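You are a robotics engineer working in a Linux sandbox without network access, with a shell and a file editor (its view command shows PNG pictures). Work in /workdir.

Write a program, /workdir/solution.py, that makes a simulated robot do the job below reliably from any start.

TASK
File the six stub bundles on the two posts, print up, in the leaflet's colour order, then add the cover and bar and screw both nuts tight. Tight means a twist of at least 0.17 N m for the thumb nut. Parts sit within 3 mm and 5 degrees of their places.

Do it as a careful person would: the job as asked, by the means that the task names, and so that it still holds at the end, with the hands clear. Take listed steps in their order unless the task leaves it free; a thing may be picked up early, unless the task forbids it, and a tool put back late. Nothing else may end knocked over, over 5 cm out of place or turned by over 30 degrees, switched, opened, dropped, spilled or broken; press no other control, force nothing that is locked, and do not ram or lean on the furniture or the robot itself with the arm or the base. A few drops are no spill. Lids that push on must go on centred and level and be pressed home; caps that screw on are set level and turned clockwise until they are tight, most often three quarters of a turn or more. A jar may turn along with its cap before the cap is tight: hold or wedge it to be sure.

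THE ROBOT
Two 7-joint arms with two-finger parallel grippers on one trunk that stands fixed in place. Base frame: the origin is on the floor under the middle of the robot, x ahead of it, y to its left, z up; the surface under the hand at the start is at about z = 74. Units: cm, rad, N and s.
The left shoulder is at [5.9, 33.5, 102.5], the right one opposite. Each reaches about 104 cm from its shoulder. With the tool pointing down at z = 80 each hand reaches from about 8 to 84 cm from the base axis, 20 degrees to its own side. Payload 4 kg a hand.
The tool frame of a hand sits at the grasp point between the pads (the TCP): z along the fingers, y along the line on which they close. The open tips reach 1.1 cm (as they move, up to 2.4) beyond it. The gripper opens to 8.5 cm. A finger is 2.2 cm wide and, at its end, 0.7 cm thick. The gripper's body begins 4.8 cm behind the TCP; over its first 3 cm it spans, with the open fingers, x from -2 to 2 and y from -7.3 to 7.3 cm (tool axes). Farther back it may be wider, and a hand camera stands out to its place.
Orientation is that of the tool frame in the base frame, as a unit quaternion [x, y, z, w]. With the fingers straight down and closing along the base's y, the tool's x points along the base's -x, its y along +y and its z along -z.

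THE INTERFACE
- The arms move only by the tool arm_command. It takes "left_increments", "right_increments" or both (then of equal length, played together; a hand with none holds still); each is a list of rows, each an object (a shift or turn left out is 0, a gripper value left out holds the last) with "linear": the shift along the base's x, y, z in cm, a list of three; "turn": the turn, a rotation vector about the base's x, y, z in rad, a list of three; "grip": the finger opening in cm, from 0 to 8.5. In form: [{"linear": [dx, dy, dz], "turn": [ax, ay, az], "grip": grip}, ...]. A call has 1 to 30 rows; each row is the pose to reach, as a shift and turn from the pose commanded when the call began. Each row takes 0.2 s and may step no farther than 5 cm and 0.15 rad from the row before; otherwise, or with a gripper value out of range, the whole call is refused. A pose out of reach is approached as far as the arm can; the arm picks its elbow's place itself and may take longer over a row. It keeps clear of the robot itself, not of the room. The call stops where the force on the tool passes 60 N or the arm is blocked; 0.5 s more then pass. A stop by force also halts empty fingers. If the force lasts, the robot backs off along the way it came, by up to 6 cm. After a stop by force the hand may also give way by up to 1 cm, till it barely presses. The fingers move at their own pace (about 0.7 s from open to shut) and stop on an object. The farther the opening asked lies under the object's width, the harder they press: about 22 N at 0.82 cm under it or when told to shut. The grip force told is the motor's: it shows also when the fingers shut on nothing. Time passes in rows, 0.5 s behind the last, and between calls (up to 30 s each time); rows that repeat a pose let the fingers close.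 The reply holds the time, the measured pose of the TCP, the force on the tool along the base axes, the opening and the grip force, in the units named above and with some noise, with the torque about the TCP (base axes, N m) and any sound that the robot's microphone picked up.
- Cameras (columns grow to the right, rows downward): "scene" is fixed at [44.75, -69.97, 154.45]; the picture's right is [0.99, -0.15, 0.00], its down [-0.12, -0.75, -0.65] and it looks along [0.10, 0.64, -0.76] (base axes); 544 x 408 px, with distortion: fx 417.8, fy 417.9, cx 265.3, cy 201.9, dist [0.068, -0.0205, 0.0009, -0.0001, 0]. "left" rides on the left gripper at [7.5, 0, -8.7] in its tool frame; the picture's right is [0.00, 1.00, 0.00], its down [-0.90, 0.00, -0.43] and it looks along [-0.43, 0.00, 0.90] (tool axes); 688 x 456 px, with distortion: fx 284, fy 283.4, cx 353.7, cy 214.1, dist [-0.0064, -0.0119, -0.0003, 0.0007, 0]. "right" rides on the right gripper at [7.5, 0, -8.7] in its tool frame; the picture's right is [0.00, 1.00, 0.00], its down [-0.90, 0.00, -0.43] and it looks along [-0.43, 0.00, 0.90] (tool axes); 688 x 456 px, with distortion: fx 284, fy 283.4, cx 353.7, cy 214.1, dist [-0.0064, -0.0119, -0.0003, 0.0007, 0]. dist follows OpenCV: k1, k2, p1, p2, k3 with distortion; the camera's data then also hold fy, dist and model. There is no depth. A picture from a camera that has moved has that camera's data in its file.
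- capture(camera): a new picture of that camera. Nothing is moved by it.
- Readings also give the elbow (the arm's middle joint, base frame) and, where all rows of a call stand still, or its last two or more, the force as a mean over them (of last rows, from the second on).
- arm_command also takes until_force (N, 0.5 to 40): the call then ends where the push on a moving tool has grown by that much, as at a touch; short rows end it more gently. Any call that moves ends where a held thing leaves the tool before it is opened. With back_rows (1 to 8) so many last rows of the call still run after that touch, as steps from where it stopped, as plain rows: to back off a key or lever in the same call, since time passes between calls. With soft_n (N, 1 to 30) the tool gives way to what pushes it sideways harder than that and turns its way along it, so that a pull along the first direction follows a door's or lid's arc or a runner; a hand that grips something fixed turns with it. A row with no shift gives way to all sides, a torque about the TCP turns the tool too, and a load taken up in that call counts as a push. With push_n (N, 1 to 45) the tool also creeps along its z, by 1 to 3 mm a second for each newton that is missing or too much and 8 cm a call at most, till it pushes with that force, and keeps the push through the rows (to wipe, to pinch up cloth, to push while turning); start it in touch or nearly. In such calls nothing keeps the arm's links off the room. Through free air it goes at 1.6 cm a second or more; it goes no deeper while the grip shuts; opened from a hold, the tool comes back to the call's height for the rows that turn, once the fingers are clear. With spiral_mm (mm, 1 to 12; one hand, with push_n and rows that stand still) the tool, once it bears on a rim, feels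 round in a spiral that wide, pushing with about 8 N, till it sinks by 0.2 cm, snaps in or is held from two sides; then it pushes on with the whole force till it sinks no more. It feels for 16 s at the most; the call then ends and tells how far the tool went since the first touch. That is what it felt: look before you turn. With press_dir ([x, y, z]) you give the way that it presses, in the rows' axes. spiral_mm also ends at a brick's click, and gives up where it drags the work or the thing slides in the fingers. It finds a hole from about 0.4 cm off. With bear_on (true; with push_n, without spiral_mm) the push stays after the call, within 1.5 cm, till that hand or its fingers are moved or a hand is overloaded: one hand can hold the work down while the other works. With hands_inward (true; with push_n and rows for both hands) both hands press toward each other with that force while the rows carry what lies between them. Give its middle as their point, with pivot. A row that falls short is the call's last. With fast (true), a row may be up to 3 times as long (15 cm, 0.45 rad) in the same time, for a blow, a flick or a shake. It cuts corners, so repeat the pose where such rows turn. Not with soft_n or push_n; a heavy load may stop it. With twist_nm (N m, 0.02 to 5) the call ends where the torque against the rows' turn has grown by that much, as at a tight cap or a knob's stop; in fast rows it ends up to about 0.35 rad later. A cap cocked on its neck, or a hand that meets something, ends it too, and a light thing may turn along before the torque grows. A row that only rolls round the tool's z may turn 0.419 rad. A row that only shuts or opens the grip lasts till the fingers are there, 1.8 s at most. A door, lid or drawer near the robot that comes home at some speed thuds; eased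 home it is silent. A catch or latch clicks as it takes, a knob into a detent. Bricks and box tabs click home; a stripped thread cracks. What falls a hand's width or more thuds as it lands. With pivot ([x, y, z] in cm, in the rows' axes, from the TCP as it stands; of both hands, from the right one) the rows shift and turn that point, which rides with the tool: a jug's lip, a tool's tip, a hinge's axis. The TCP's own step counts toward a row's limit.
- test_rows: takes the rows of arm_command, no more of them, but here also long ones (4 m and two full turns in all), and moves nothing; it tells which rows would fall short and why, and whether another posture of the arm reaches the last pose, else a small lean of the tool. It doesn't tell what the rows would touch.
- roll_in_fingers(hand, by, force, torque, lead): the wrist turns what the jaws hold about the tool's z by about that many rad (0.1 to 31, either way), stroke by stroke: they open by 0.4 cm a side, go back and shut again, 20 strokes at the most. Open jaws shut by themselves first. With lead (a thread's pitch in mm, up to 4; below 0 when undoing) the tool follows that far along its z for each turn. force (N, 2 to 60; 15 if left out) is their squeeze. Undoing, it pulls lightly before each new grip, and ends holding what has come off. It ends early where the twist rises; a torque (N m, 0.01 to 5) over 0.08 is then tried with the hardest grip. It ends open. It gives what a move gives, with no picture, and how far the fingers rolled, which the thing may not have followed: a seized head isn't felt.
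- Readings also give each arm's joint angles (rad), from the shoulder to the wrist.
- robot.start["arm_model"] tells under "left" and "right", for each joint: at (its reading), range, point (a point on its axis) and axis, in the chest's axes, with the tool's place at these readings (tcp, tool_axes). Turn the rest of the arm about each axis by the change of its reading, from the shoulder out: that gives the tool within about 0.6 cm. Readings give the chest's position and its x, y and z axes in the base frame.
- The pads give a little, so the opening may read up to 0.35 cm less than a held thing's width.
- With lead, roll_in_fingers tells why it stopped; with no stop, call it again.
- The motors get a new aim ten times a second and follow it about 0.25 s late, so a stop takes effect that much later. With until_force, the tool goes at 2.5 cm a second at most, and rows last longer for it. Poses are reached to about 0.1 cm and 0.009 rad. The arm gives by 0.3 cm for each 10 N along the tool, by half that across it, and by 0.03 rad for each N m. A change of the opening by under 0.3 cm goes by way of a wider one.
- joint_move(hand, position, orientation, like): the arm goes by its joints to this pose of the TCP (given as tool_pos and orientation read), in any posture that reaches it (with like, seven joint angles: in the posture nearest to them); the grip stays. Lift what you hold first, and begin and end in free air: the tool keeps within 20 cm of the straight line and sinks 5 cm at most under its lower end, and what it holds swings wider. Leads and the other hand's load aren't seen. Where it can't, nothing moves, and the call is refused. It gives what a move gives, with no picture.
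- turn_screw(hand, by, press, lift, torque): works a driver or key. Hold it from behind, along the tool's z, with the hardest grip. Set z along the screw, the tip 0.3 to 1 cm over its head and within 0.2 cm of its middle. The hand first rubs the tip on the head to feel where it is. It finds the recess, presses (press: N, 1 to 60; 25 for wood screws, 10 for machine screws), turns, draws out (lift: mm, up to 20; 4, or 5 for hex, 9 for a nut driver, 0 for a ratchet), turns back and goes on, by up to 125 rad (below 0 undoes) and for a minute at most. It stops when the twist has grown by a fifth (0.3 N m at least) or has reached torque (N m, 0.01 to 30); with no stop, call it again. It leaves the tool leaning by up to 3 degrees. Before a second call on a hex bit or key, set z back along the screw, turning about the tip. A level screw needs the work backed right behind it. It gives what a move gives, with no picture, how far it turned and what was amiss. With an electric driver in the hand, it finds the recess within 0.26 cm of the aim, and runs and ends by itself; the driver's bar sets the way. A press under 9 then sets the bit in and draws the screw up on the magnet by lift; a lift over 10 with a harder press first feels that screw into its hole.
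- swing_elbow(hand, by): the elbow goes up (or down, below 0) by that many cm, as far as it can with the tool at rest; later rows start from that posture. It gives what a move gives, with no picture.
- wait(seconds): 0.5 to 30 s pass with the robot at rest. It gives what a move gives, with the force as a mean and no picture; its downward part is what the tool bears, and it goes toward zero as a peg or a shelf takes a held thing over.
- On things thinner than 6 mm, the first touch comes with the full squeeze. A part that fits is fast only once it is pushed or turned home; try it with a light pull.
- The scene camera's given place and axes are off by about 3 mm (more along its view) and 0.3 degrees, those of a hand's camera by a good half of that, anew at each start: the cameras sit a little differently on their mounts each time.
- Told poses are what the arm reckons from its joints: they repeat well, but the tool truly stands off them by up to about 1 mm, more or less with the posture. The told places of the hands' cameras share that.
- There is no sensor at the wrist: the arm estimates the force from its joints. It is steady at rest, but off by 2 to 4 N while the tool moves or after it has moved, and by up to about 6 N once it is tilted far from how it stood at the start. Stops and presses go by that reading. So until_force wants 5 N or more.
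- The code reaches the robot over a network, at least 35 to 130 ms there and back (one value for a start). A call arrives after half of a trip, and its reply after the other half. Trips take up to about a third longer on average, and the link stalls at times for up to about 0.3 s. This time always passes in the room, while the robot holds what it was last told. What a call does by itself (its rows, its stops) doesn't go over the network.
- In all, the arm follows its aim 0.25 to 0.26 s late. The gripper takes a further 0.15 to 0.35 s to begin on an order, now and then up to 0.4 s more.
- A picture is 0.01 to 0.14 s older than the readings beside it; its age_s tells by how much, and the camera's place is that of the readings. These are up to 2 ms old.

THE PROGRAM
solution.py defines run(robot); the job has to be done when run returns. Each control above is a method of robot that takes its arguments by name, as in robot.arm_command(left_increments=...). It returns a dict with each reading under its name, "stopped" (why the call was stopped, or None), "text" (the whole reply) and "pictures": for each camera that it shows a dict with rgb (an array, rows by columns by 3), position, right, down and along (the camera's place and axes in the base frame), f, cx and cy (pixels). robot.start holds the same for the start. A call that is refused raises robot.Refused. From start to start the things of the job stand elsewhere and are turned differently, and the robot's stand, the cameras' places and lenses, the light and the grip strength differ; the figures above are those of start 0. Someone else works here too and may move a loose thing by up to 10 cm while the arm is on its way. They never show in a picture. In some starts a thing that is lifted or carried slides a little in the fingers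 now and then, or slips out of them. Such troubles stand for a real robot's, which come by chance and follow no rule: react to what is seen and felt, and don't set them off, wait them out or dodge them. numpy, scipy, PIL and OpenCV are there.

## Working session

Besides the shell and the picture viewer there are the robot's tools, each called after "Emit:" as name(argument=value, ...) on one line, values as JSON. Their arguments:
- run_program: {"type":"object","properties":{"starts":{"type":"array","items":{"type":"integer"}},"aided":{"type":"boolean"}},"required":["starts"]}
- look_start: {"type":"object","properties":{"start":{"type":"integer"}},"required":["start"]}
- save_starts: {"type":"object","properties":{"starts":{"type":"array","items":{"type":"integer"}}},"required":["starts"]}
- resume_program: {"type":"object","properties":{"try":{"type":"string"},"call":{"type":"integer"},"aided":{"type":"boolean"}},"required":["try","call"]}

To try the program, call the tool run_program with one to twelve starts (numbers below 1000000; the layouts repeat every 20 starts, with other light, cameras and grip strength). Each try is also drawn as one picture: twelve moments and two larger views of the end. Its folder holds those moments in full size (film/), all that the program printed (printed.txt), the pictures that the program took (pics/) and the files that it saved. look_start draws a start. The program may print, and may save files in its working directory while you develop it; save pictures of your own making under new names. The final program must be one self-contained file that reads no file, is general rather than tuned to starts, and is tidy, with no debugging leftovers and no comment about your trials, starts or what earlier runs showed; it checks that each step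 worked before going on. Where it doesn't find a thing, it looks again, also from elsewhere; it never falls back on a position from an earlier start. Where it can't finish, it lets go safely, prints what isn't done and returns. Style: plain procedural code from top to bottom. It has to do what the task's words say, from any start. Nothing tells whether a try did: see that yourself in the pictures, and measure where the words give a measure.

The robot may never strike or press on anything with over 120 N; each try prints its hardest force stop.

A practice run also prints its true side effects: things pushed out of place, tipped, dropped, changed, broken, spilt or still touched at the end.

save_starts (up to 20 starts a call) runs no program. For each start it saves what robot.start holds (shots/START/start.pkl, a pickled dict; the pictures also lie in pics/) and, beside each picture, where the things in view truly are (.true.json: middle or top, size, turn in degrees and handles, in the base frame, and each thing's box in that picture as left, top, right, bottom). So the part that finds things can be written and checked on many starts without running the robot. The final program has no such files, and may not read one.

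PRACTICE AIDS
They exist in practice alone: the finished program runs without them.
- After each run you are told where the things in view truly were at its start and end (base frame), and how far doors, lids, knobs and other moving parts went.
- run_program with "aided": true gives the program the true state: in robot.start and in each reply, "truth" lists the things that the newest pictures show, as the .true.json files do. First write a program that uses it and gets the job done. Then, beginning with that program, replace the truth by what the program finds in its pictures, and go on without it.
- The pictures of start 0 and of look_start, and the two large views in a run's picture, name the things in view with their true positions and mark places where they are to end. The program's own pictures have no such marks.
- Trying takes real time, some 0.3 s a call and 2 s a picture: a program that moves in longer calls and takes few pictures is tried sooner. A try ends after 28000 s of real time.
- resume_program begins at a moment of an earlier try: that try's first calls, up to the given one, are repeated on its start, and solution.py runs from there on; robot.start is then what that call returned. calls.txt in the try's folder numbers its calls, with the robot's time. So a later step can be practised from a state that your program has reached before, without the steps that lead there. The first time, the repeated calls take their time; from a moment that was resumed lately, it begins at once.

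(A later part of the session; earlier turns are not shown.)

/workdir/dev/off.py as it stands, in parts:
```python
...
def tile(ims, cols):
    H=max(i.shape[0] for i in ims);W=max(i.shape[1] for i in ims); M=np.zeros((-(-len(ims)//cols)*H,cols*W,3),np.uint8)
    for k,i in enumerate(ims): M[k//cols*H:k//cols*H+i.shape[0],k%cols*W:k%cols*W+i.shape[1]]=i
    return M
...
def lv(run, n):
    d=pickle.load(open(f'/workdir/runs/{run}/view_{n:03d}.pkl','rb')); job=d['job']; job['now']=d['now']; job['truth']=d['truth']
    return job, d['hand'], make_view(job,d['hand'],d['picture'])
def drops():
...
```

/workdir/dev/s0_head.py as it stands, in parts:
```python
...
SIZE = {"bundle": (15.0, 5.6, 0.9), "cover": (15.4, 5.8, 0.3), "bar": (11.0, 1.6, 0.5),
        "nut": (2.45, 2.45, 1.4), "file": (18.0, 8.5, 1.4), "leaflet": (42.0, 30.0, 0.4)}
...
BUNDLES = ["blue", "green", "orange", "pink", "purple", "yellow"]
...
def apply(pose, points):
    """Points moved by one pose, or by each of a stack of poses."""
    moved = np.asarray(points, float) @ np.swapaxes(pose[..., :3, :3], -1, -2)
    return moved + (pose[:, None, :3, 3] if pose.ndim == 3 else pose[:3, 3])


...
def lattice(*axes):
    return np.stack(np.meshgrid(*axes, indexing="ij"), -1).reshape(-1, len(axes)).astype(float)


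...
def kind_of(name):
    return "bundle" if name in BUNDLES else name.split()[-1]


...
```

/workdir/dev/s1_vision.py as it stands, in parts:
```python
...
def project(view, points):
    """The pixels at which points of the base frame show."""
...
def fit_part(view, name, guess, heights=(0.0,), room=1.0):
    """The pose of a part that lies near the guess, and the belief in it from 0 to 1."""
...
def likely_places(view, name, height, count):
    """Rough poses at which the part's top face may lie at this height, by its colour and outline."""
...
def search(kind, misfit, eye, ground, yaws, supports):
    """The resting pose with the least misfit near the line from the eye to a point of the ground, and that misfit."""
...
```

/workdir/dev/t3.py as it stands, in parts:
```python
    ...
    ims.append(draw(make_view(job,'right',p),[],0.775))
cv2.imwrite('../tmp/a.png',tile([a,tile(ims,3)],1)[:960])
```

```bash
cd /workdir/dev; cat s4*.py
```

```text
# ---------------------------------------------------------------- finding things

def take_over(job, hand):
    """Make this hand the working one, with the other out of its way."""
    park(job, OTHER[hand])
    job["hand"] = hand


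def look_past(job, hand, *names):
    """A new view in which whatever lies behind the named things is ignored."""
    view = look(job, hand)
    view["solids"] = [solid for name in names if name in job["things"] for solid in solids_of(job, name)]
    return view


def find_leaflet(job):
    """Read the colour order, from as many places as it takes."""
    for hand, x, y, z, yaw in (("right", 64, -12, 108, 0.0), ("left", 64, 12, 108, 0.0), ("right", 68, -22, 104, -0.3),
                               ("left", 68, 22, 104, 0.3), ("right", 58, -5, 110, 0.0), ("left", 70, 0, 104, -0.1)):
        take_over(job, hand)
        travel(job, hand, tool_pose((x, y, z), yaw, turn(UP * yaw) @ [0, -0.78, 0]))
        reading = read_leaflet(look(job, hand), job["table"])
        if reading:
            job["things"]["leaflet"] = reading[0]
            return reading[1]
    raise Trouble("the leaflet could not be read")


def levels(job, name):
    """The heights at which the part's top face may be: on the table, and for some on their rest."""
    lying = job["table"] + SIZE[kind_of(name)][2]
    return [lying, lying + REST_HEIGHT] if name in ("cover", "bar") else [lying]


def file_sightings(job, view):
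    """The poses at which this view may show the file, each with the belief in it."""
    plates = plates_of(job["stack"])
    pile = stack_height(plates)
    for top in likely_places(view, plates[-1] if plates else "file", levels(job, "file")[0] + pile, 3):
        for guess in (top @ flat(z=-pile), top @ flat(z=-pile, yaw=np.pi)):
            pose, support = fit_file(view, guess, job["stack"], 1.0)
            if not plates:
                yield pose, support * min(1.0, 0.4 + post_support(view, pose))
            elif apart(pose, job["things"]["file"])[1] < np.pi / 2:
                yield pose, support


def part_sightings(job, view, name):
    """The poses at which this view may show the part, each with the belief in it."""
    twins = [pose for other, pose in job["things"].items() if other != name and kind_of(other) == kind_of(name) == "nut"]
    for height in levels(job, name)[::-1]:
        for guess in likely_places(view, name, height, {"nut": 4, "bar": 6}.get(kind_of(name), 1)):
            if all(apart(guess, twin)[0] > 2.0 for twin in twins):
                yield fit_part(view, name, guess)


def best_sighting(job, views, name):
    """The most credible pose of the thing in these views, or None; steep views count for more."""
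    best, found = 0.5, None
    for view in views:
        for pose, belief in file_sightings(job, view) if name == "file" else part_sightings(job, view, name):
            belief *= 0.7 + 0.3 * unit(camera_pose(view)[:3, 3] - pose[:3, 3])[2]
            belief *= 0.6 + 0.4 * visible(view, apply(pose, rim(kind_of(name))[:, :3])).mean()
            if belief > best:
                best, found = belief, pose
        if best > 0.9:
            break
    return found


def survey(job, names):
    """Look over the table with both hands till all the named things are found."""
    rounds = [[(64, 14, 104, 0.05, 0.2), (41, 14, 108, 0.0, 0.0), (52, 38, 106, 0.6, 0.0)],
              [(66, 30, 96, 0.5, 0.25), (62, 4, 96, 0.5, 0.1), (40, 8, 100, 1.2, 0.0), (40, 40, 100, 1.6, 0.0)]]
    missing = list(names)
    for stations in rounds:
        views = []
        for hand in (job["hand"], OTHER[job["hand"]]):
            take_over(job, hand)
            for x, y, z, yaw, lean in stations:
                goal = tool_pose((x, SIDE[hand] * y, z), SIDE[hand] * yaw, (0, -lean, 0))
                travel(job, hand, within_reach(job, hand, goal), grip=8.5)
                views.append(look_past(job, hand, "leaflet", *([] if "file" in names else ["file"])))
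        for name in list(missing):
            pose = best_sighting(job, views, name)
            if pose is not None:
                note(job, name, pose)
                missing.remove(name)
        if not missing:
            return
    raise Trouble("not found: " + ", ".join(missing))


def note(job, name, pose):
    """Remember where a thing is; one that is nearly level at a known height is taken to be just so."""
    height = min(levels(job, name), key=lambda level: abs(level - pose[2, 3]))
    if abs(height - pose[2, 3]) < 0.6 and tilt_of(pose) < 0.03:
        pose = flat(pose[0, 3], pose[1, 3], height, yaw_of(pose))
    job["things"][name] = pose
    if name == "cover" and not on_table(job, name, pose) and name not in job["handled"]:
        job["things"]["rest"] = pose @ flat(y=2.7, z=-SIZE["cover"][2])


def feel_table(job, hand):
    """Measure the table's height by touching a bare place."""
    places, room = free_places(job, "bare nut")
    start = tool(job, hand)
    costs = length(places[:, :3, 3] - start[:3, 3]) + 20 * np.maximum(0, 8 - room)
    goals = (tool_pose(place[:3, 3] + 2.5 * UP, lean_and_yaw(start)[1]) for place in places[costs.argsort()])
    goal = next((goal for goal in goals if reachable(job, hand, goal) and grasp_room(job, "bare nut", goal) > 2), None)
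    if goal is None:
        return
    travel(job, hand, goal, grip=4.0)
    if move(job, hand, raised(goal, -3.0), step=0.25, touch=7.0):
        felt = tool(job, hand)[2, 3] - tip_reach(job["now"][hand + "_width"])
        if abs(felt - job["table"]) < 0.7:
            job["things"] = {name: raised(pose, felt - job["table"]) for name, pose in job["things"].items()}
            job["table"] = felt
    rise(job, hand)


def calibrate(job, hand):
    """Find how the hand's camera truly sits, from views of the bundles at several turns of the hand."""
    take_over(job, hand)
    handy = job["shoulder"][hand] + [42, -SIDE[hand] * 12, -28]
    middle = min((job["things"][name][:3, 3] for name in BUNDLES), key=lambda point: length(point - handy))
    ahead, sense = bearing(job, hand, middle) + np.pi, np.sign(wrist_posture(job, hand, tool(job, hand))[1])
    views = []
    for roll, x, y, z in ((1.7, 1, 7, 10.5), (1.5, 4, -9, 19), (0.0, -4, 0, 10.5), (-1.4, 4, 9, 19), (-1.5, 1, -7, 10.5)):
        goal = flat(*middle, ahead + sense * roll) @ frame((x, y, z + 1.5), DOWN)
        travel(job, hand, within_reach(job, hand, goal), grip=8.5)
        views.append(look_past(job, hand, "leaflet", "file"))
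    adjust_camera(job, job["correction"][hand], views)


def adjust_camera(job, correction, views):
    """Fit the camera's correction, and the bundles' places with it, to the outlines in the views."""
    model, seen = rim("bundle"), []
    for view, (number, name) in itertools.product(views, enumerate(BUNDLES)):
        guess = job["things"][name]
        if (visible(view, apply(guess, model[:, :3])).mean() > 0.6
                and unit(camera_pose(view)[:3, 3] - guess[:3, 3])[2] > 0.55):
            pose, belief = fit_part(view, name, guess, room=1.5)
            if belief > 0.7:
                seen.append((view, number, trust(view, model, pose), find_edges(view, model, pose, 2.0)))
    if len(seen) < 4:
        raise Trouble("too few bundles were seen to adjust the camera")
    doubt = np.r_[0.2, 0.2, 0.3, [0.004] * 3, 0.01, 3.0, 3.0, 0.3, [2.0, 2.0, 0.2] * len(BUNDLES)]

    def errors(scaled):
        values = scaled * doubt
        correction[:] = values[:9]
        poses = [job["things"][name] @ flat(x, y, 0, yaw) for name, (x, y, yaw) in zip(BUNDLES, values[10:].reshape(-1, 3))]
        misses = [(edge_errors(view, model, poses[number], edges) - values[9]) * edges[2] * weight
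                  for view, number, weight, edges in seen]
        return np.concatenate(misses + [scaled])

    rough = least_squares(errors, np.zeros(len(doubt)), loss="soft_l1", f_scale=0.5).x
    errors(least_squares(errors, rough, loss="cauchy", f_scale=0.8).x)


def look_from_above(job, name, height):
    """A view of where the thing was, with a hand that reaches there."""
    point = job["things"][name][:3, 3]
    hand = min(SIDE, key=lambda side: max(60, length((point - job["shoulder"][side])[:2])) + 8 * (side != job["hand"]))
    take_over(job, hand)
    roll = np.clip(-SIDE[hand] * job["now"][hand + "_joint angles"][6], -2.4, 2.4)
    goals = [flat(*point, bearing(job, hand, point) + np.pi + way) @ frame((3, 0, height), DOWN) for way in (roll, -2.4, 2.4)]
    goals = [within_reach(job, hand, goal, (3, 0, height)) for goal in goals]
    travel(job, hand, max(goals, key=lambda goal: min(2.0, clearance(obstacles(job), hand_balls(8.5), goal))), grip=8.5)
    return look_past(job, hand, *{"leaflet", "file"} - {name})


def find_again(job, name):
    """Look for a thing that is not where it was: first around that place, then everywhere."""
    pose = best_sighting(job, [look_from_above(job, name, 24.0)], name)
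    if pose is None:
        survey(job, [name])
    else:
        note(job, name, pose)


def examine_file(job):
    """Take a close look at the file, to be sure of its place and of the side that its posts are on."""
    for _ in range(2):
        pose = best_sighting(job, [look_from_above(job, "file", 13.0)], "file")
        if pose is not None:
            return note(job, "file", pose)
        find_again(job, "file")
```

```bash
cd /workdir/dev; cat s5*.py
```

```text
# ---------------------------------------------------------------- handling the parts

def fit_load(view, load):
    """Measure how the load sits in the fingers, and hide from the view what lies behind it."""
    name, kind = load["name"], kind_of(load["name"])
    model, expected = outline(kind), view["tool"] @ load["held"]
    pose, support = refine(view, model, best_match(view, model, nudged(expected, lattice(
        span(0.5, 0.07), span(0.5, 0.07), [0], [0], [0], [0]))), [0.5, 0.5, 0.05, 0.01, 0.01, 0.03], expected)
    if support < 0.85:
        slides = lattice(span(2.0, 0.12), [0], span(0.8, 0.16), [0], span(0.3, 0.025), [0])
        pads = view["tool"] @ flat(z=tip_reach(load["width"]) - 0.4)
        slid = best_match(view, model, nudged(pads, slides) @ inverse(pads) @ expected)
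        slid, slid_support = refine(view, model, slid, [0.5, 0.2, 0.3, 0.05, 0.1, 0.03])
        if slid_support > support + 0.05:
            pose, support = slid, slid_support
    if support < 0.5 or colour_match(view, name, pose) < 0.2:
        raise Trouble("it does not sit in the fingers as it should")
    load["held"] = inverse(view["tool"]) @ pose
    view["solids"] = [box(pose @ flat(z=0.1), np.add(SIZE[kind], 0.3))]


def approach(job, name):
    """Bring a hand over the part and look at it closely; gives the hand and the pose to grasp it at."""
    kind = kind_of(name)
    hand, grasp = choose_grasp(job, name, job["things"][name])
    for _ in range(5):
        take_over(job, hand)
        over = within_reach(job, hand, grasp @ flat(z=-6.0), (0, 0, 8.0))
        travel(job, hand, over, grip=max(6.0, opening_for(kind)))
        guess = job["things"][name]
        heights = [level - guess[2, 3] for level in levels(job, name)]
        pose, belief = fit_part(look_past(job, hand, "leaflet", "file"), name, guess, heights, room=1.5)
        if belief > 0.55:
            note(job, name, pose)
        else:
            find_again(job, name)
        hand, grasp = choose_grasp(job, name, job["things"][name])
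        if belief > 0.55 and hand == job["hand"]:
            return hand, grasp
    raise Trouble("it could not be made out from near by")


def pick_up(job, name):
    kind = kind_of(name)
    hand, grasp = approach(job, name)
    part, opening = job["things"][name], opening_for(kind)
    travel(job, hand, grasp @ flat(z=-SIZE[kind][2] - 1.0), grip=opening if opening < 6 else None)
    if on_table(job, name, part):
        # The open tips feel for the table, and then make room for what they gain in closing.
        gain = tip_reach(SIZE[kind][1]) - tip_reach(opening)
        lowest = min(apply(grasp, lattice([-1.1, 1.1], [-opening / 2 - 0.7, opening / 2 + 0.7], [tip_reach(opening)]))[:, 2])
        touching = raised(grasp, job["table"] - lowest)
        touched = follow(job, hand, path(job, hand, [grasp, raised(touching, -0.6)], 0.3), touch=7.0)
        higher = tool(job, hand)[2, 3] - touching[2, 3] if touched else 0.0
        if higher > 0.25:
            raise Trouble("a finger came down on something")
        grasp, part = raised(grasp, higher), raised(part, higher)
        move(job, hand, grasp)
    elif move(job, hand, grasp, step=0.3, touch=7.0) and apart(tool(job, hand), grasp)[0] > 0.3:
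        raise Trouble("a finger came down on something")
    set_grip(job, hand, SIZE[kind][1] - (0.6 if kind == "cover" else 0.9))
    width = job["now"][hand + "_width"]
    if abs(width - SIZE[kind][1]) > 0.4:
        raise Trouble("the fingers did not close on it")
    load = {"hand": hand, "name": name, "width": width, "held": inverse(tool(job, hand)) @ part}
    fit_load(look(job, hand), load)
    job["load"] = load
    job["handled"].add(name)
    move(job, hand, within_reach(job, hand, raised(tool(job, hand), 3.5)), step=1.2)
    return load


def let_go(job):
    load, job["load"] = job["load"], None
    job["things"][load["name"]] = tool(job, load["hand"]) @ load["held"]
    set_grip(job, load["hand"], opening_for(kind_of(load["name"])))


def put_down(job, load):
    """Set the load on bare table, from where it can be taken anew."""
    hand, name, shunned = load["hand"], load["name"], []
    for _ in range(3):
        goal = choose_place(job, load, shunned)
        travel(job, hand, raised(goal, 3.2))
        move(job, hand, raised(goal, -0.5), step=0.4, touch=7.0)
        lowest = lowest_of(hand_balls(load["width"]), tool(job, hand))
        if min(lowest - job["table"], tool(job, hand)[2, 3] - goal[2, 3]) < 0.5:
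            break
        shunned.append(goal)
        move(job, hand, raised(goal, 4.0))
    else:
        move(job, hand, goal, step=0.4, touch=7.0)
    let_go(job)
    place = job["things"][name]
    job["things"][name] = flat(place[0, 3], place[1, 3], job["table"] + SIZE[kind_of(name)][2], yaw_of(place))
    move(job, hand, tool(job, hand) @ flat(z=-4.0), step=2.0)


def sight_file(job, view):
    """Refresh the file's pose from a near view; tells whether it showed where it was expected."""
    file, belief = fit_file(view, job["things"]["file"], job["stack"], 0.7)
    if belief > 0.55:
        job["things"]["file"] = flat(*file[:2, 3], levels(job, "file")[0], yaw_of(file))
    return belief > 0.55


def look_beside_load(job, load, seat, number):
    """From one side of the file or the other, measure the held part and the posts in one picture."""
    hand, kind = load["hand"], kind_of(load["name"])
    over = over_posts(job, hand, load["name"], load["held"], seat, 1.5)
    middle = apply(inverse(over), job["things"]["file"][:3, 3])
    back, aside = {"nut": (8.0, 4.0), "bar": (4.0, 8.0)}.get(kind, (2.0, 11.0))
    sides = [over @ flat(middle[0] - back, middle[1] + side * aside) for side in (-1, 1)]
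    sides.sort(key=lambda pose: apply(inverse(job["things"]["file"]), pose[:3, 3])[1]
               + 20 * max(0.0, length(wrist_way(job, hand, pose)) - WRIST_REACH[1]))
    sides = [above_everything(job, hand, within_reach(job, hand, pose)) for pose in sides]
    sides = [pose for pose in sides if reachable(job, hand, pose)
             and clearance(solids_of(job, "leaflet"), hand_balls(6.0, load), pose) > 1.5] or [over]
    travel(job, hand, sides[number % len(sides)])
    view = look(job, hand)
    fit_load(view, load)
    if not held_squarely(kind, load["held"]):
        raise Trouble("it slid in the fingers")
    return sight_file(job, view)


def height_on_file(job, load):
    """How far the underside of the held part is above the file's base."""
    part = tool(job, load["hand"]) @ load["held"]
    return part[2, 3] - SIZE[kind_of(load["name"])][2] - job["things"]["file"][2, 3]


def find_posts(job, load, seat):
    """Lower the held part till the posts enter its holes, trying round about if they don't; gives the aim."""
    hand, name = load["hand"], load["name"]
    near, far = circle((0, 0), 0.12, 6)[:, :2], circle((0, 0), 0.23, 8)[:, :2]
    unseen = 0
    for number, offsets in enumerate((near[::2], near[1::2], far[::2], far[1::2])):
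        if not look_beside_load(job, load, seat, number):
            unseen += 1
            if unseen == 2:
                raise Trouble("the file is not where it was")
            continue
        move(job, hand, over_posts(job, hand, name, load["held"], seat, 1.5))
        for x, y in [(0.0, 0.0), *offsets]:
            aim = flat(x, y) @ seat
            centre_on(job, hand, over_posts(job, hand, name, load["held"], aim, 0.3))
            move(job, hand, over_posts(job, hand, name, load["held"], aim, -0.7), step=0.14, touch=6.0)
            if height_on_file(job, load) < POST_HEIGHT - 0.45:
                return aim
        move(job, hand, over_posts(job, hand, name, load["held"], aim, 1.5), step=1.0)
    raise Trouble("its holes did not find the posts")


def slide_down(job, load, aim):
    """Slide the held part down the posts till it rests, easing it sideways where it catches."""
    hand, name = load["hand"], load["name"]
    floor = aim[2, 3] - SIZE[kind_of(name)][2]
    tries = [(0.0, 0.0, 8.0), (0.0, 0.0, 12.0)] + [(x, y, 14.0) for x, y in circle((0, 0), 0.08, 5)[:, :2]]
    for x, y, force in tries:
        goal = over_posts(job, hand, name, load["held"], flat(x, y) @ aim, floor - POST_HEIGHT - 0.3)
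        move(job, hand, goal, step=0.4, touch=force)
        if height_on_file(job, load) < floor + 0.1:
            return
    if height_on_file(job, load) > floor + 0.3:
        raise Trouble("it jammed on the posts")


def lies_at(job, view, name, seat):
    """Whether the view shows the part at this seat of the file."""
    model, expected = rim(kind_of(name)), job["things"]["file"] @ seat
    start = best_match(view, model, nudged(expected, lattice(span(0.3, 0.1), span(0.3, 0.1), [0], [0], [0], [0])))
    pose, support = refine(view, model, start, [0.3, 0.3, 0.1, 0.01, 0.01, 0.05], expected)
    distance, angle = apart(pose, expected)
    return support > 0.5 and distance < 0.35 and angle < 0.08 and colour_match(view, name, pose) > 0.2


def screw_tight(job, post):
    """Turn the nut on this post till it is tight, and feel that it has come down on the bar."""
    top = stack_height(job["stack"]) + SIZE["nut"][2]
    point = apply(job["things"]["file"], (*POSTS[post], top))
    hand = min(SIDE, key=lambda side: max(70, length((point - job["shoulder"][side])[:2])) + 0.5 * (side != job["hand"]))
    take_over(job, hand)
    for _ in range(4):
        yaw = bearing(job, hand, point) + np.pi
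        travel(job, hand, within_reach(job, hand, tool_pose(point + 6 * UP, yaw)), grip=6.0)
        if not sight_file(job, look(job, hand)):
            examine_file(job)
            take_over(job, hand)
        point = apply(job["things"]["file"], (*POSTS[post], top))
        grasp = within_reach(job, hand, flat(*point, yaw) @ raised(grasp_of("nut"), 0.15))
        travel(job, hand, raised(grasp, 2.5), grip=opening_for("nut"))
        centre_on(job, hand, raised(grasp, 0.0 if post in job["tight"] else 0.45))
        for _ in range(4):
            job["now"] = job["robot"].roll_in_fingers(hand=hand, by=31.0, lead=THREAD_PITCH_MM, torque=TIGHTENING_NM)
            job["aim"][hand] = tool(job, hand)
            if job["now"]["stopped"] or job["aim"][hand][2, 3] < grasp[2, 3] - 0.15:
                break
        twisted = "twist" in (job["now"]["stopped"] or "")
        move(job, hand, raised(grasp, 2.2))
        set_grip(job, hand, 1.0)
        move(job, hand, raised(grasp, 0.6), step=0.2, touch=7.0)
        down = tool(job, hand)[2, 3] - tip_reach(1.0) < point[2] + 0.15
        rise(job, hand)
        if twisted and down:
            job["tight"].add(post)
            return
    raise Trouble("a nut did not come tight")


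def recover(job):
    """After a mishap: set down what is still held, open the fingers and lift the hand clear."""
    hand, load = job["hand"], job["load"]
    if holding(job):
        rise(job, hand)
        put_down(job, load)
    elif load:
        let_go(job)
        place = job["things"][load["name"]]
        job["things"][load["name"]] = flat(place[0, 3], place[1, 3], levels(job, load["name"])[0], yaw_of(place))
    elif job["now"][hand + "_grip_force"] > 2:
        set_grip(job, hand, min(8.5, job["now"][hand + "_width"] + 1.5))
    rise(job, hand)


def add_part(job, name):
    """Fetch one part, by way of a place on the table if need be, and put it on the file."""
    for _ in range(12):
        try:
            load = pick_up(job, name)
            hand = load["hand"]
            choice = held_squarely(kind_of(name), load["held"]) and choose_seat(job, hand, name, load["held"], tool(job, hand))
            if not choice:
                put_down(job, load)
                continue
            seat, post, _ = choice
            slide_down(job, load, find_posts(job, load, seat))
            let_go(job)
            rise(job, hand)
            if not lies_at(job, look(job, hand), name, seat):
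                raise Trouble("it does not lie on the file")
            del job["things"][name]
            job["stack"].append(name)
            job["nutted"].add(post)
            return
        except (Trouble, job["robot"].Refused) as trouble:
            print("%s: %s; trying again" % (name, trouble))
            recover(job)
            examine_file(job)
            find_again(job, name)
    raise Trouble("%s could not be put on the file" % name)


def new_job(robot):
    start = robot.start
    job = {"robot": robot, "now": start, "table": ROUGH_TABLE_HEIGHT, "hand": "right", "load": None,
           "things": {}, "stack": [], "nutted": set(), "tight": set(), "handled": set(),
           "correction": {hand: np.zeros(9) for hand in SIDE}}
    job["shoulder"] = {hand: np.add(start["chest position"], start["arm_model"][hand]["point"][0][:2] + [0.0])
                       for hand in SIDE}
    job["mount"] = {hand: inverse(tool(job, hand)) @ told_camera_pose(start["pictures"][hand]) for hand in SIDE}
    job["aim"] = {hand: tool(job, hand) for hand in SIDE}
    return job


def run(robot):
    job = new_job(robot)
    parts = BUNDLES + ["cover", "bar", "first nut", "second nut"]
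    try:
        parts[:len(BUNDLES)] = find_leaflet(job)
        survey(job, ["file"] + parts)
        corners = np.vstack([apply(job["things"][name], rim(kind_of(name))[:, :3]) for name in ["file"] + parts])
        job["area"] = cv2.convexHull(corners[:, :2].astype(np.float32))
        feel_table(job, job["hand"])
        for hand in (job["hand"], OTHER[job["hand"]]):
            calibrate(job, hand)
        examine_file(job)
        for name in parts:
            add_part(job, name)
        for post in (0, 1, 0, 1):
            screw_tight(job, post)
        park(job, job["hand"])
    except (Trouble, robot.Refused) as trouble:
        print("Stopped: %s. Not done: %s." % (trouble, ", ".join(name for name in parts if name not in job["stack"])))
```

```bash
cd /workdir/dev; cat x2.py; cat z_dbg.py; cat build.py; cat ed.py; cat off.py
```

```text
NAMES = {'two':'file','red':'cover','cla':'bar','thu':'nut','blu':'blue','yel':'yellow','ora':'orange','gre':'green','pin':'pink','pur':'purple','cov':'rest','fil':'leaflet'}
def _truths(t): return t["things"] if isinstance(t, dict) else t
def tell(job, *names):
    r = job["robot"].capture(camera="scene")
    for t in _truths(r["truth"]):
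        if NAMES[t["name"][:3]] in names: _log("   TRUTH", t["name"], t["centre"], t["yaw"], t["tilt"], t["foot_top_z"])

def pressing_pose(job, hand, point, yaw):
    pose = within_reach(job, hand, tool_pose(point + UP * (tip_reach(0.3) - 1.5), yaw), (0, 0, tip_reach(0.3)))
    corners = apply(pose, lattice([-1.1, 1.1], [-0.85, 0.85], [tip_reach(0.3)]))
    weights = np.exp((corners[:, 2].min() - corners[:, 2]) / 0.05)
    return frame(point - np.average(corners, 0, weights)) @ pose

def drag(job, hand, name, way, yaw, force):
    take_over(job, hand)
    start = pressing_pose(job, hand, job["things"][name][:3, 3], yaw)
    _log("DRAG", name, way, "lean", np.degrees(lean_and_yaw(start)[0]))
    tell(job, name, "rest")
    travel(job, hand, raised(start, 2.0), grip=0.3)
    move(job, hand, raised(start, -1.0), step=0.3, touch=7.0)
    n = int(length(way) / 0.6)
    send(job, hand, [{"linear": (way * (i + 1) / n).tolist()} for i in range(n)], push_n=force, press_dir=[0, 0, -1])
    job["aim"][hand] = tool(job, hand)
    rise(job, hand)
    job["things"][name] = frame(way) @ job["things"][name]
    tell(job, name, "rest")

def turn_over(job, load):
    giver, taker, kind = load["hand"], OTHER[load["hand"]], kind_of(load["name"])
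    place = np.array([50.0, 0.0, 102.0])
    rise(job, giver)
    travel(job, giver, tool_pose(place + [0, 5 * SIDE[giver], 0], np.pi))
    travel(job, giver, tool_pose(place, np.pi, (-SIDE[giver] * np.pi / 2, 0, 0)))
    turned = tool(job, giver) @ load["held"] @ frame((0, 0, -SIZE[kind][2]), DOWN)
    grasps = [turned @ grasp_of(kind, yaw, shift=3.0, bite=SIZE[kind][2] + 0.3) for yaw in grasp_yaws(kind)]
    grasp = max(grasps, key=lambda pose: pose[0, 0])
    job["load"] = None
    travel(job, taker, grasp @ flat(z=-6.0), grip=8.5)
    look(job, taker)
    travel(job, taker, grasp)
    set_grip(job, taker, SIZE[kind][1] - (0.6 if kind == "cover" else 0.9))
    tell(job, load["name"])
    set_grip(job, giver, 8.5)
    travel(job, giver, tool(job, giver) @ flat(z=-8.0))
    take_over(job, taker)
    load = job["load"] = dict(load, hand=taker, width=job["now"][taker + "_width"], held=inverse(tool(job, taker)) @ turned)
    fit_load(look(job, taker), load)
    travel(job, taker, tool_pose(place + [0, 5 * SIDE[taker], 0], np.pi))
    put_down(job, load)
    rise(job, taker)
    tell(job, load["name"])

def _run(robot):
    job = new_job(robot); k = 0
    for t in _truths(robot.start["truth"]):
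        n = NAMES[t["name"][:3]]
        if n == "nut": n = ["first nut", "second nut"][k]; k += 1
        if n not in ("rest", "leaflet"): note(job, n, flat(*t["centre"][:2], 75.4 if n == "file" else t["foot_top_z"][1], np.radians(t["yaw"])))
    parts = ['blue','yellow','orange','green','pink','purple','cover','bar','first nut','second nut']
    corners = np.vstack([apply(job["things"][name], rim(kind_of(name))[:, :3]) for name in ["file"] + parts])
    job["area"] = cv2.convexHull(corners[:, :2].astype(np.float32))
    find_leaflet(job)
    fx = round(job["things"]["file"][0, 3])
    def near(name): return min(SIDE, key=lambda s: length(job["things"][name][:3, 3] - job["shoulder"][s]))
    def attempt(f):
        try: f()
        except (Trouble, robot.Refused) as e:
            _log("TROUBLE", e); recover(job)
    if fx == 70:      # layout 9: far picks, then drags
        for name in ("cover", "bar"):
            attempt(lambda: put_down(job, pick_up(job, name)))
        for name, f in (("blue", 10), ("yellow", 6), ("cover", 10), ("bar", 10), ("first nut", 10)):
            attempt(lambda: drag(job, near(name), name, job["things"][name][:3, 0] * 3, np.pi, f))
    elif fx == 51:    # layout 2: cover, bar drag on the rails
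        attempt(lambda: put_down(job, pick_up(job, "cover")))
        attempt(lambda: drag(job, "left", "bar", np.array([-5.0, 0, 0]), np.pi, 8))
    elif fx == 41:    # layout 3: turning over
        for name in ("blue", "yellow", "cover"):
            attempt(lambda: turn_over(job, pick_up(job, name)))
            attempt(lambda: look_from_above(job, name, 12))
    else:             # drops
        rng = np.random.default_rng(fx)
        for hand in SIDE: calibrate(job, hand)
        for name in parts[:3]: add_part(job, name)
        for name in parts[3:]:
            def one():
                load = pick_up(job, name); hand = load["hand"]
                rise(job, hand)
                k = parts.index(name)
                if name in ("green", "purple", "bar", "second nut"):
                    s = {"green": 1, "purple": -1}.get(name, 0)
                    p = apply(job["things"]["file"], [rng.uniform(-4, 4), s * rng.uniform(3, 6), 0] if s else [rng.choice([-1, 1]) * rng.uniform(6, 9), rng.uniform(-3, 3), 0])
                elif name == "pink": p = job["things"]["second nut"][:3, 3] + [1.5, 2, 0]
                else: p = choose_place(job, load, [])[:3, 3]
                t = tool(job, hand)
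                travel(job, hand, within_reach(job, hand, frame([p[0], p[1], t[2, 3]], t[:3, :3])))
                let_go(job)
                place = job["things"][name]
                job["things"][name] = flat(place[0, 3], place[1, 3], levels(job, name)[0], yaw_of(place))
                _log("DROPPED", name, _p(place))
                for roll, x, z in ((0, 3, 22), (0, -9, 18)):
                    goal = flat(*job["things"][name][:3, 3], lean_and_yaw(t)[1]) @ frame((x, 0, z), DOWN)
                    travel(job, hand, within_reach(job, hand, goal), grip=8.5)
                    look(job, hand)
                tell(job, kind_of(name) if "nut" in name else name)
            attempt(one)
    park(job, job["hand"])


# ================================================================ DEV ONLY
import pickle, sys, time, traceback, os
np.set_printoptions(precision=2, suppress=True, linewidth=200)
_S = {"n": 0, "calls": 0, "job": None, "t": 0.0, "truth": None}


def _p(pose):
    return "(%.2f %.2f %.2f y%.1f t%.1f)" % (*pose[:3, 3], np.degrees(yaw_of(pose)), np.degrees(tilt_of(pose)))


def _log(*a):
    print("[%d %.0fs]" % (_S["calls"], _S["t"]), *a)


def _draw(view, model, pose, text):
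    k = 2
    im = cv2.resize(np.ascontiguousarray(view['lens']['rgb'][:, :, ::-1]), None, fx=k, fy=k, interpolation=cv2.INTER_CUBIC)
    X = apply(pose, model[:, :3]); px = (project(view, X) + 0.5) * k - 0.5
    for q, v in zip(px, visible(view, X)):
        if v: cv2.circle(im, (int(q[0] * 16), int(q[1] * 16)), 18, (0, 255, 0), -1, cv2.LINE_AA, 4)
    cv2.putText(im, text, (10, 50), 0, 0.9, (0, 0, 255), 2)
    _S["n"] += 1
    cv2.imwrite("o%03d_c%03d_%s.jpg" % (_S["n"], _S["calls"], text.split(":")[0].replace(" ", "_")), im, [1, 85])


def _near_truth(pose):
    if not _S["truth"]: return ""
    ts = _S["truth"]["things"] if isinstance(_S["truth"], dict) else _S["truth"]
    t = min(ts, key=lambda t: np.hypot(*(np.array(t["centre"][:2]) - pose[:2, 3])) + abs(min(t["foot_top_z"][1], 75.4 if t["name"].startswith("two") else 999) - pose[2, 3]))
    return "TRUE %s %s top%s y%s t%s" % (t["name"][:6], t["centre"][:2], t["foot_top_z"][1], t["yaw"], t["tilt"])


class _Robot:
    def __init__(self, robot):
        self._r, self.start, self.Refused = robot, robot.start, robot.Refused

    def __getattr__(self, name):
        def call(**kw):
            _S["calls"] += 1
            try:
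                r = getattr(self._r, name)(**kw)
            except self.Refused as e:
                _log("REFUSED", name, e); raise
            _S["t"] = r.get("time_s", _S["t"])
            if r.get("truth"): _S["truth"] = r["truth"]
            if name != "capture":
                h = kw.get("hand") or ("left" if "left_increments" in kw else "right")
                who = [f.name for f in traceback.extract_stack()[-7:-1] if f.name not in ("send", "follow", "move", "w", "run", "add_part")]
                print("    . %d %s %s %s w%.2f g%.0f F%s Tz%.2f q7=%.2f %.1fs %s %s" % (_S["calls"], ">".join(who[-2:]), h[0], r[h + "_tool_pos"], r[h + "_width"], r[h + "_grip_force"], r[h + "_force"], r[h + "_torque"][2], r[h + "_joint angles"][6], _S["t"], (r["stopped"] or "").replace("the force on the tool changed by as much as was asked", "touch")[:150], r.get("sound", "")))
                if name != "arm_command":
                    print("      ", {k: v for k, v in r.items() if not k.startswith(("left", "right", "chest", "text", "truth", "pic"))}, r[h + "_torque"])
            return r
        return call


def _wrap(name, after=None, before=None):
    f = globals()[name]
    def w(*a, **k):
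        if before: before(*a, **k)
        t = time.process_time()
        try:
            r = f(*a, **k)
        except Trouble:
            if name == "fit_load": after(None, 0, *a, **k)
            raise
        if after: after(r, time.process_time() - t, *a, **k)
        return r
    globals()[name] = w


def _caller():
    return sys._getframe(3).f_code.co_name


def _a_fit_part(r, dt, view, name, guess, *a, **k):
    if _caller() in ("part_sightings", "adjust_camera"): return
    _log("fit_part", name, _p(r[0]), "b%.2f" % r[1], "moved %.2f" % apart(r[0], guess)[0], _near_truth(r[0]))
    _draw(view, outline(kind_of(name)), r[0], "part %s: %.2f" % (name, r[1]))


def _a_fit_file(r, dt, view, guess, stack, *a, **k):
    if _caller() == "file_sightings": return
    _log("fit_file", _p(r[0]), "b%.2f" % r[1], "moved %.2f" % apart(r[0], guess)[0], _near_truth(r[0]))
    _draw(view, file_outline(view, r[0], stack), r[0], "file: %.2f" % r[1])


def _a_fit_load(r, dt, view, load, *a, **k):
    pose = view["tool"] @ load["held"]
    _log("fit_load", load["name"], "held", load["held"][:3, 3], np.degrees(turn_of(load["held"] @ frame(rotation=DOWN))), _p(pose), _near_truth(pose))
    solids, view["solids"] = view["solids"], []
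    _draw(view, outline(kind_of(load["name"])), pose, "load %s" % load["name"])
    view["solids"] = solids


def _dump(job, name):
    _log("=========== add_part", name)
    pickle.dump({k: v for k, v in job.items() if k != "robot"}, open("job_%03d.pkl" % _S["calls"], "wb"))


def _a_look(r, dt, job, hand):
    pickle.dump({"picture": r["lens"], "hand": hand, "truth": _S["truth"], "job": {k: v for k, v in job.items() if k != "robot" and k != "now"}, "now": {k: v for k, v in job["now"].items() if k != "pictures"}}, open("view_%03d.pkl" % _S["calls"], "wb"))


_wrap("fit_part", _a_fit_part)
_wrap("fit_file", _a_fit_file)
_wrap("fit_load", _a_fit_load)
_wrap("look", _a_look)
_wrap("add_part", before=_dump)
_wrap("screw_tight", before=_dump)
_wrap("best_sighting", lambda r, dt, job, views, name: _log("sighting", name, r is not None and _p(r), "%.1fs" % dt))
_wrap("read_leaflet", lambda r, dt, *a: _log("leaflet", r and (_p(r[0]), r[1])))
_wrap("feel_table", lambda r, dt, job, hand: _log("table", job["table"]))
_wrap("calibrate", lambda r, dt, job, hand: _log("calibration", hand, job["correction"][hand] * [1, 1, 1, 57.3, 57.3, 57.3, 100, 1, 1]))
_wrap("choose_grasp", lambda r, dt, job, name, part: _log("no grasp", name, "%.1fs" % dt) if not r else _log("grasp", name, r[0], r[1][:3, 3], "lean", np.degrees(lean_and_yaw(r[1])[0]), "yaw %.0f" % np.degrees(lean_and_yaw(r[1])[1]), "%.1fs" % dt))
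_wrap("lies_at", lambda r, dt, job, view, name, seat: (_log("lies_at", name, r, _near_truth(job["things"]["file"] @ seat)), _draw(view, rim(kind_of(name)), job["things"]["file"] @ seat, "lies %s: %s" % (name, r))))
_run = run


def run(robot):
    robot = _Robot(robot)
    if SKIP: globals()["screw_tight"] = lambda job, post: None
    if not RESUME:
        _run(robot)
    else:
        job = pickle.loads(RESUME)
        job["robot"], job["now"] = robot, (robot.start if "right_tool_pos" in robot.start else job["now"])
        _S["calls"] = RESUME_CALL
        resumed(job)
    _log("END")
import sys,glob,re
# build.py final | dev | resume job.pkl script.py
src=''.join(open(f).read() for f in sorted(glob.glob('/workdir/dev/s[0-9]_*.py')))
if sys.argv[1]!='final':
    src+=open('/workdir/dev/z_dbg.py').read()
    src+='\nSKIP=%r\n'%(sys.argv[1]=='skip')
    if sys.argv[1]=='resume':
        src+='\nRESUME=%r\nRESUME_CALL=%d\n'%(open(sys.argv[2],'rb').read(), int(re.findall(r'(\d+)\.pkl',sys.argv[2])[0]))+open(sys.argv[3]).read()
    else: src+='\nRESUME=None\n'+(open(sys.argv[2]).read() if sys.argv[2:] else '')
compile(src,'solution.py','exec')
open('/workdir/solution.py','w').write(src)
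print(len(src.splitlines()),'lines')
def rep(f, old, new):
    s=open(f).read(); assert s.count(old)==1, (f, s.count(old), old[:60]); open(f,'w').write(s.replace(old,new))
def func(f, name, new):
    """replace a whole top-level function"""
    import re
    s=open(f).read(); m=re.search(r'^def %s\(.*?(?=^\n\n|\Z)'%name, s, re.S|re.M); assert m,(f,name)
    new=new.strip('\n')
    open(f,'w').write(s[:m.start()]+(new+'\n'+s[m.end():] if new else s[m.end()+2:]))
import json, pickle, glob, os, sys, time
for f in sorted(glob.glob('/workdir/dev/s[0-9]_*.py')): exec(compile(open(f).read(), f, 'exec'))
np.set_printoptions(precision=2, suppress=True, linewidth=200)
def tool_from(d, h): return frame(d[h+'_tool_pos'], Rotation.from_quat(d[h+'_orientation']).as_matrix())
def fake_job(d):
    return {'now': dict(d), 'table': 74.0, 'correction': {h: np.zeros(9) for h in SIDE}, 'mount': {h: inverse(tool_from(d,h)) @ told_camera_pose(d['pictures'][h]) for h in SIDE}, 'things': {}, 'stack': []}
NAMES = {'two':'file','red':'cover','cla':'bar','thu':'nut','blu':'blue','yel':'yellow','ora':'orange','gre':'green','pin':'pink','pur':'purple','cov':'rest','fil':'leaflet'}
def truth_of(s):
    T = {}
    for c in ['scene','left','right']:
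        for t in json.load(open(f'/workdir/shots/{s%20}/pics/000_{c}.true.json'))['things']:
            n = NAMES[t['name'][:3]]
            T[(n, tuple(t['centre']))] = flat(t['centre'][0], t['centre'][1], 75.4 if n=='file' else t['foot_top_z'][1], np.radians(t['yaw']))
    return [(k[0], v) for k, v in T.items()]
def draw(view, items, scale=1):
    im = cv2.resize(np.ascontiguousarray(view['lens']['rgb'][:,:,::-1]), None, fx=scale, fy=scale, interpolation=cv2.INTER_CUBIC)
    m = cv2.resize(view['masked'].astype(np.uint8), None, fx=scale, fy=scale, interpolation=cv2.INTER_NEAREST)
    cv2.drawContours(im, cv2.findContours(m, cv2.RETR_LIST, cv2.CHAIN_APPROX_SIMPLE)[0], -1, (255,128,0), 1)
    for model, pose, text in items:
        X = apply(pose, model[:, :3]); px = (project(view, X)+0.5)*scale-0.5
        for q, v in zip(px, visible(view, X)):
            if v: cv2.circle(im, (int(q[0]*16), int(q[1]*16)), 14, (0,255,0), -1, cv2.LINE_AA, 4)
        cv2.putText(im, text, tuple(np.clip(px.mean(0),-9999,9999).astype(int).tolist()), 0, 0.45, (0,0,255), 1)
    return im
def tile(ims, cols):
    H=max(i.shape[0] for i in ims);W=max(i.shape[1] for i in ims); M=np.zeros((-(-len(ims)//cols)*H,cols*W,3),np.uint8)
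    for k,i in enumerate(ims): M[k//cols*H:k//cols*H+i.shape[0],k%cols*W:k%cols*W+i.shape[1]]=i
    return M
def load_view(run, n):
    d=pickle.load(open(glob.glob(f'/workdir/runs/{run:03d}_*/view_{n:03d}.pkl')[0],'rb')); job=d['job']; job['now']=d['now']; job['truth']=d['truth']
    return job, d['hand'], make_view(job,d['hand'],d['picture'])
def P(pose): return "(%.2f %.2f %.2f y%.1f t%.1f)" % (*pose[:3, 3], np.degrees(yaw_of(pose)), np.degrees(tilt_of(pose)))
def lv(run, n):
    d=pickle.load(open(f'/workdir/runs/{run}/view_{n:03d}.pkl','rb')); job=d['job']; job['now']=d['now']; job['truth']=d['truth']
    return job, d['hand'], make_view(job,d['hand'],d['picture'])
def drops():
    import re
    out=[]
    for s in (0,16,7,13,19):
        L=[l for l in open(f'/workdir/runs/009_start{s}/printed.txt') if 'DROPPED' in l or 'TRUTH' in l]
        for i,l in enumerate(L):
            m=re.match(r'\[(\d+) .*DROPPED (.*) \(',l)
            if m: out.append((f'009_start{s}',int(m[1]),m[2],L[i+(2 if m[2]=='second nut' else 1)].split('TRUTH')[1].strip()))
    return out
```

```bash
cd /workdir/dev; cat t9.py; cat t4.sh; cat t4.py; cat show.sh part.sh mont.py; ls ../runs; ls ../runs/009_start3 | head -80; python -c "
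exec(open('off.py').read())
for d in drops(): print(d)"; df -h /workdir | tail -1
```

```text
exec(open('off.py').read())
import re
for run,n,name,tr in drops():
    if sys.argv[1:] and kind_of(name) not in sys.argv[1:]: continue
    vs=[]
    for k in (4,2):
        job,h,v=lv(run,n+k); v['solids']=solids_of(job,'leaflet')+solids_of(job,'file'); vs.append(v)
    vs=vs[::-1]
    sup=[box(flat(60,0,74),(200,200,10))]+solids_of(job,'file')+solids_of(job,'rest')+(solids_of(job,'second nut') if name=='pink' else []); t=time.time(); kind=kind_of(name)
    fits=sorted(bar_fits(vs,74.0,sup) if name=='bar' else coloured_fits(vs,name,74.0,sup),key=lambda f:f[1])
    print(run,name,tr[tr.index('['):],'%.1fs'%(time.time()-t),'|',' '.join('%s %.2f'%(P(p@flat(z=-SIZE[kind][2]/2)),m) for p,m in fits[:3]))
(python t4.py 0 1 2 3 4 5 6 7 8 9 > ../tmp/t4a.txt 2>&1 &  python t4.py 10 11 12 13 14 15 16 17 18 19 > ../tmp/t4b.txt 2>&1; wait); cat ../tmp/t4a.txt ../tmp/t4b.txt
exec(open('off.py').read())
class R: pass
LF={0:(92,-13.8,-87),1:(92.1,-7.4,-90),2:(97.3,-13.2,-91),3:(91.5,-7.9,-94),4:(90.9,-14.7,-88),5:(96.7,-15.3,-89),6:(92,-12.8,-79),7:(89.4,-12.6,-79),8:(89.8,-19.6,-96),9:(95.5,-26.5,-88),10:(93,-13,-89),11:(92.7,-20.9,-87),12:(88,-19.9,-101),13:(90,-12,-88),14:(99.1,-13.2,-90),15:(93.9,-8,-89),16:(93,-6.3,-93),17:(89.9,-4.6,-88),18:(91.5,-38.7,-84),19:(92.3,-21.7,-89)}
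for s in (map(int,sys.argv[1:]) if sys.argv[1:] else range(20)):
    R.start=pickle.load(open(f'../shots/{s}/start.pkl','rb')); job=new_job(R); k=0
    for n,p in truth_of(s):
        if n=='nut': n=['first nut','second nut'][k]; k+=1
        if n not in('rest','leaflet'): note(job,n,p)
    parts=['blue','yellow','orange','green','pink','purple','cover','bar','first nut','second nut']
    corners = np.vstack([apply(job["things"][name], rim(kind_of(name))[:, :3]) for name in ["file"] + parts])
    job["area"] = cv2.convexHull(corners[:, :2].astype(np.float32))
    out=[]
    job['things']['leaflet']=flat(LF[s][0],LF[s][1],87.3,np.radians(LF[s][2]))@frame(rotation=turn([LEAFLET_SLOPE,0,0])); t1=time.time()
    for n in parts:
        o=n[:3]+':'
        try:
          for it in range(3):
            h,g=choose_grasp(job,n,job['things'][n]) or (_ for _ in ()).throw(Trouble('none')); job['hand']=h; held=inverse(g)@job['things'][n]
            job['now']=dict(job['now']); job['now'][h+'_tool_pos']=g[:3,3]; job['now'][h+'_orientation']=Rotation.from_matrix(g[:3,:3]).as_quat()
            o+=h[0].upper()
            up=held_squarely(kind_of(n),held)
            if g[2,2]>-0.9999 or abs(held[0,3])>0.5: o+='(p%d r%d s%d b%.1f)'%(np.degrees(np.arcsin(g[2,0])),np.degrees(np.arcsin(g[2,1])),inverse(held)[0,3],tip_reach(SIZE[kind_of(n)][1])-held[2,3]-abs(held[2,1])*SIZE[kind_of(n)][1]/2)
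            rm=grasp_room(job,n,g)
            if rm<0.25: o+='!%.1f'%rm
            c=up and choose_seat(job,h,n,held,g)
            if c:
                if c[2]>0.002: o+='~%.1f'%np.degrees(c[2])
                job['nutted'].add(c[1]); break
            p=choose_place(job,{'hand':h,'name':n,'held':held},[]); note(job,n,p@without_roll(held))
          else: o+='LOOP'
        except Trouble as e: o+='FAIL '+str(e)
        del job['things'][n]; job['stack'].append(n); out.append(o)
    print(s,' '.join(out),'%.0fs'%(time.time()-t1))
# show.sh RUN : compact log
grep -v '^    \. ' /workdir/runs/$1*/printed.txt | grep -v -E 'fit_load|fit_file|fit_part| grasp |sighting|=====' | cut -c1-200
echo "pokes:" $(awk '/add_part/{if(n!="")printf "%s:%d ",n,c; n=$5;c=0} /find_posts [lr] .*stopped/{c++} END{print n":"c}' /workdir/runs/$1*/printed.txt)
echo "slides:" $(awk '/add_part/{if(n!="")printf "%s:%d ",n,c; n=$5;c=0} /slide_down [lr] /{c++} END{print n":"c}' /workdir/runs/$1*/printed.txt)
# part.sh RUNDIR FROM TO
awk -v a=$2 -v b=$3 '{ if ($1==".") n=$2; else if ($1 ~ /^\[[0-9]+$/) n=substr($1,2); if (n+0>=a && n+0<=b) print }' /workdir/runs/$1/printed.txt | sed 's/; the commanded.*//; s/^    //; s/ (left hand)//; s/ (right hand)//' | cut -c1-190
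import sys,cv2,numpy as np
# usage: mont.py out cols scale rot files...
out,cols,scale,rot=sys.argv[1],int(sys.argv[2]),float(sys.argv[3]),int(sys.argv[4])
ims=[]
for f in sys.argv[5:]:
    crop=None
    if ':' in f:
        f,c=f.split(':'); crop=list(map(int,c.split(',')))
    im=cv2.imread(f)
    if crop: im=im[crop[1]:crop[3],crop[0]:crop[2]]
    if rot: im=im[::-1,::-1]
    im=cv2.resize(im,None,fx=scale,fy=scale,interpolation=cv2.INTER_CUBIC if scale>1 else cv2.INTER_AREA)
    cv2.putText(im,'/'.join(f.split('/')[-3::2] if 'pics' in f else f.split('/')[-2:])[:-4],(3,12),0,0.4,(0,255,255),1)
    ims.append(im)
H=max(i.shape[0] for i in ims);W=max(i.shape[1] for i in ims)
rows=-(-len(ims)//cols)
M=np.zeros((rows*H,cols*W,3),np.uint8)
for k,i in enumerate(ims): M[k//cols*H:k//cols*H+i.shape[0],k%cols*W:k%cols*W+i.shape[1]]=i
cv2.imwrite(out,M)
002_start1
003_start0
004_start0
005_start0
006_start16
007_start16
008_start14
008_start2
008_start9
009_start0
009_start13
009_start16
009_start19
009_start2
009_start3
009_start7
009_start9
calls.txt
film
film.png
o001_c006_part_blue.jpg
o002_c014_part_yellow.jpg
o003_c019_load_yellow.jpg
o004_c032_load_yellow.jpg
o005_c044_part_cover.jpg
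o006_c048_load_cover.jpg
o007_c061_load_cover.jpg
pics
printed.txt
solution.py
view_003.pkl
view_006.pkl
view_011.pkl
view_014.pkl
view_019.pkl
view_025.pkl
view_032.pkl
view_041.pkl
view_044.pkl
view_048.pkl
view_054.pkl
view_061.pkl
view_071.pkl
('009_start0', 93, 'green', 'green stub bundle [44.7, -5.2, 74.4] -160.0 180 [74.0, 74.9]')
('009_start0', 109, 'pink', 'pink stub bundle [57.3, -6.2, 75.4] 8.0 10 [74.0, 76.9]')
('009_start0', 126, 'purple', 'purple stub bundle [44.4, 9.6, 75.2] 19.0 16 [74.0, 76.4]')
('009_start0', 142, 'cover', 'red file cover [64.2, 17.9, 74.1] -118.0 0 [74.0, 74.3]')
('009_start0', 157, 'bar', 'clamp bar [56.8, 4.3, 74.8] -93.0 90 [74.0, 75.6]')
('009_start0', 173, 'first nut', 'thumb nut [58.9, 5.1, 74.7] -148.0 0 [74.0, 75.4]')
('009_start16', 91, 'green', 'green stub bundle [40.9, -11.0, 76.9] 172.0 18 [74.0, 79.7]')
('009_start16', 107, 'pink', 'pink stub bundle [60.1, -34.2, 75.6] -152.0 8 [74.0, 77.2]')
('009_start16', 124, 'purple', 'purple stub bundle [53.7, -17.8, 75.3] -125.0 17 [74.0, 76.5]')
('009_start16', 141, 'cover', 'red file cover [60.1, 3.9, 74.1] -93.0 0 [74.0, 74.3]')
('009_start16', 156, 'bar', 'clamp bar [57.0, -6.1, 74.2] -24.0 180 [74.0, 74.5]')
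('009_start16', 173, 'first nut', 'thumb nut [59.9, -22.0, 74.7] -163.0 0 [74.0, 75.4]')
('009_start7', 101, 'green', 'green stub bundle [69.5, -7.7, 75.3] 79.0 10 [74.0, 76.6]')
('009_start7', 117, 'pink', 'pink stub bundle [62.2, -18.1, 75.7] -5.0 10 [74.0, 77.4]')
('009_start7', 133, 'purple', 'purple stub bundle [54.2, -10.0, 76.8] 9.0 19 [74.0, 79.7]')
('009_start7', 148, 'cover', 'red file cover [60.1, 16.1, 74.1] -98.0 0 [74.0, 74.3]')
('009_start7', 163, 'bar', 'clamp bar [59.0, 7.4, 74.5] -174.0 165 [74.0, 74.9]')
('009_start7', 179, 'first nut', 'thumb nut [45.9, -19.6, 74.7] 38.0 180 [74.0, 75.4]')
('009_start13', 159, 'green', 'green stub bundle [69.1, -4.5, 75.3] -143.0 8 [74.0, 76.5]')
('009_start13', 175, 'pink', 'pink stub bundle [66.0, -26.8, 75.1] -95.0 14 [74.0, 76.2]')
('009_start13', 195, 'cover', 'red file cover [62.2, 25.9, 74.1] -83.0 0 [74.0, 74.3]')
('009_start13', 210, 'bar', 'clamp bar [71.4, 10.3, 75.5] -110.0 13 [74.0, 77.0]')
('009_start13', 226, 'first nut', 'thumb nut [62.6, -17.4, 74.7] -85.0 0 [74.0, 75.4]')
('009_start19', 104, 'green', 'green stub bundle [66.9, -7.5, 75.6] 87.0 25 [74.0, 77.2]')
('009_start19', 140, 'cover', 'red file cover [47.9, 18.1, 74.1] -92.0 0 [74.0, 74.3]')
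('009_start19', 155, 'bar', 'clamp bar [60.9, 3.8, 76.4] -89.0 23 [74.0, 78.9]')
('009_start19', 177, 'second nut', 'thumb nut [64.6, -21.5, 74.7] -53.0 180 [74.0, 75.4]')
/dev/vda        252G  2.4G   79G   3% /
```

```bash
cd /workdir/dev; cat > t10.py <<'E'
exec(open('off.py').read())
ims=[]
def rect(v,pose,kind):
    a,b=SIZE[kind][:2]; k=28
    xs=np.arange(-8,8,1/k); ys=np.arange(3.2,-3.2,-1/k)
    pts=lattice(xs,ys,[0]).reshape(len(xs),len(ys),3).swapaxes(0,1)
    px=project(v,apply(pose,pts)).astype(np.float32)
    return cv2.remap(np.ascontiguousarray(v['lens']['rgb'][:,:,::-1]),px[...,0],px[...,1],cv2.INTER_CUBIC)
L=[('009_start3',14,'yellow'),('009_start3',41,'yellow'),('009_start3',44,'cover'),('009_start3',71,'cover'),('009_start0',95,'green')]
import re
for run in ('009_start16','008_start14','008_start9','009_start19'):
    seen=set()
    for f in sorted(glob.glob(f'../runs/{run}/o*_part_*.jpg')):
        m=re.search(r'_c(\d+)_part_(\w+)',f)
        if m[2] in BUNDLES and m[2] not in seen: seen.add(m[2]); L.append((run,int(m[1]),m[2]))
for run,n,name in L[:27]:
    job,h,v=lv(run,n); g=likely_places(v,name,74+SIZE[kind_of(name)][2],1)
    if not g: continue
    p,b=fit_part(v,name,g[0]); im=rect(v,p,kind_of(name)); cv2.putText(im,'%s %d %.2f'%(run,n,b),(3,12),0,0.4,(0,0,255),1); ims.append(im)
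cv2.imwrite('../tmp/a.png',tile(ims,3))
E
python t10.py
```

```text
(no output)
```

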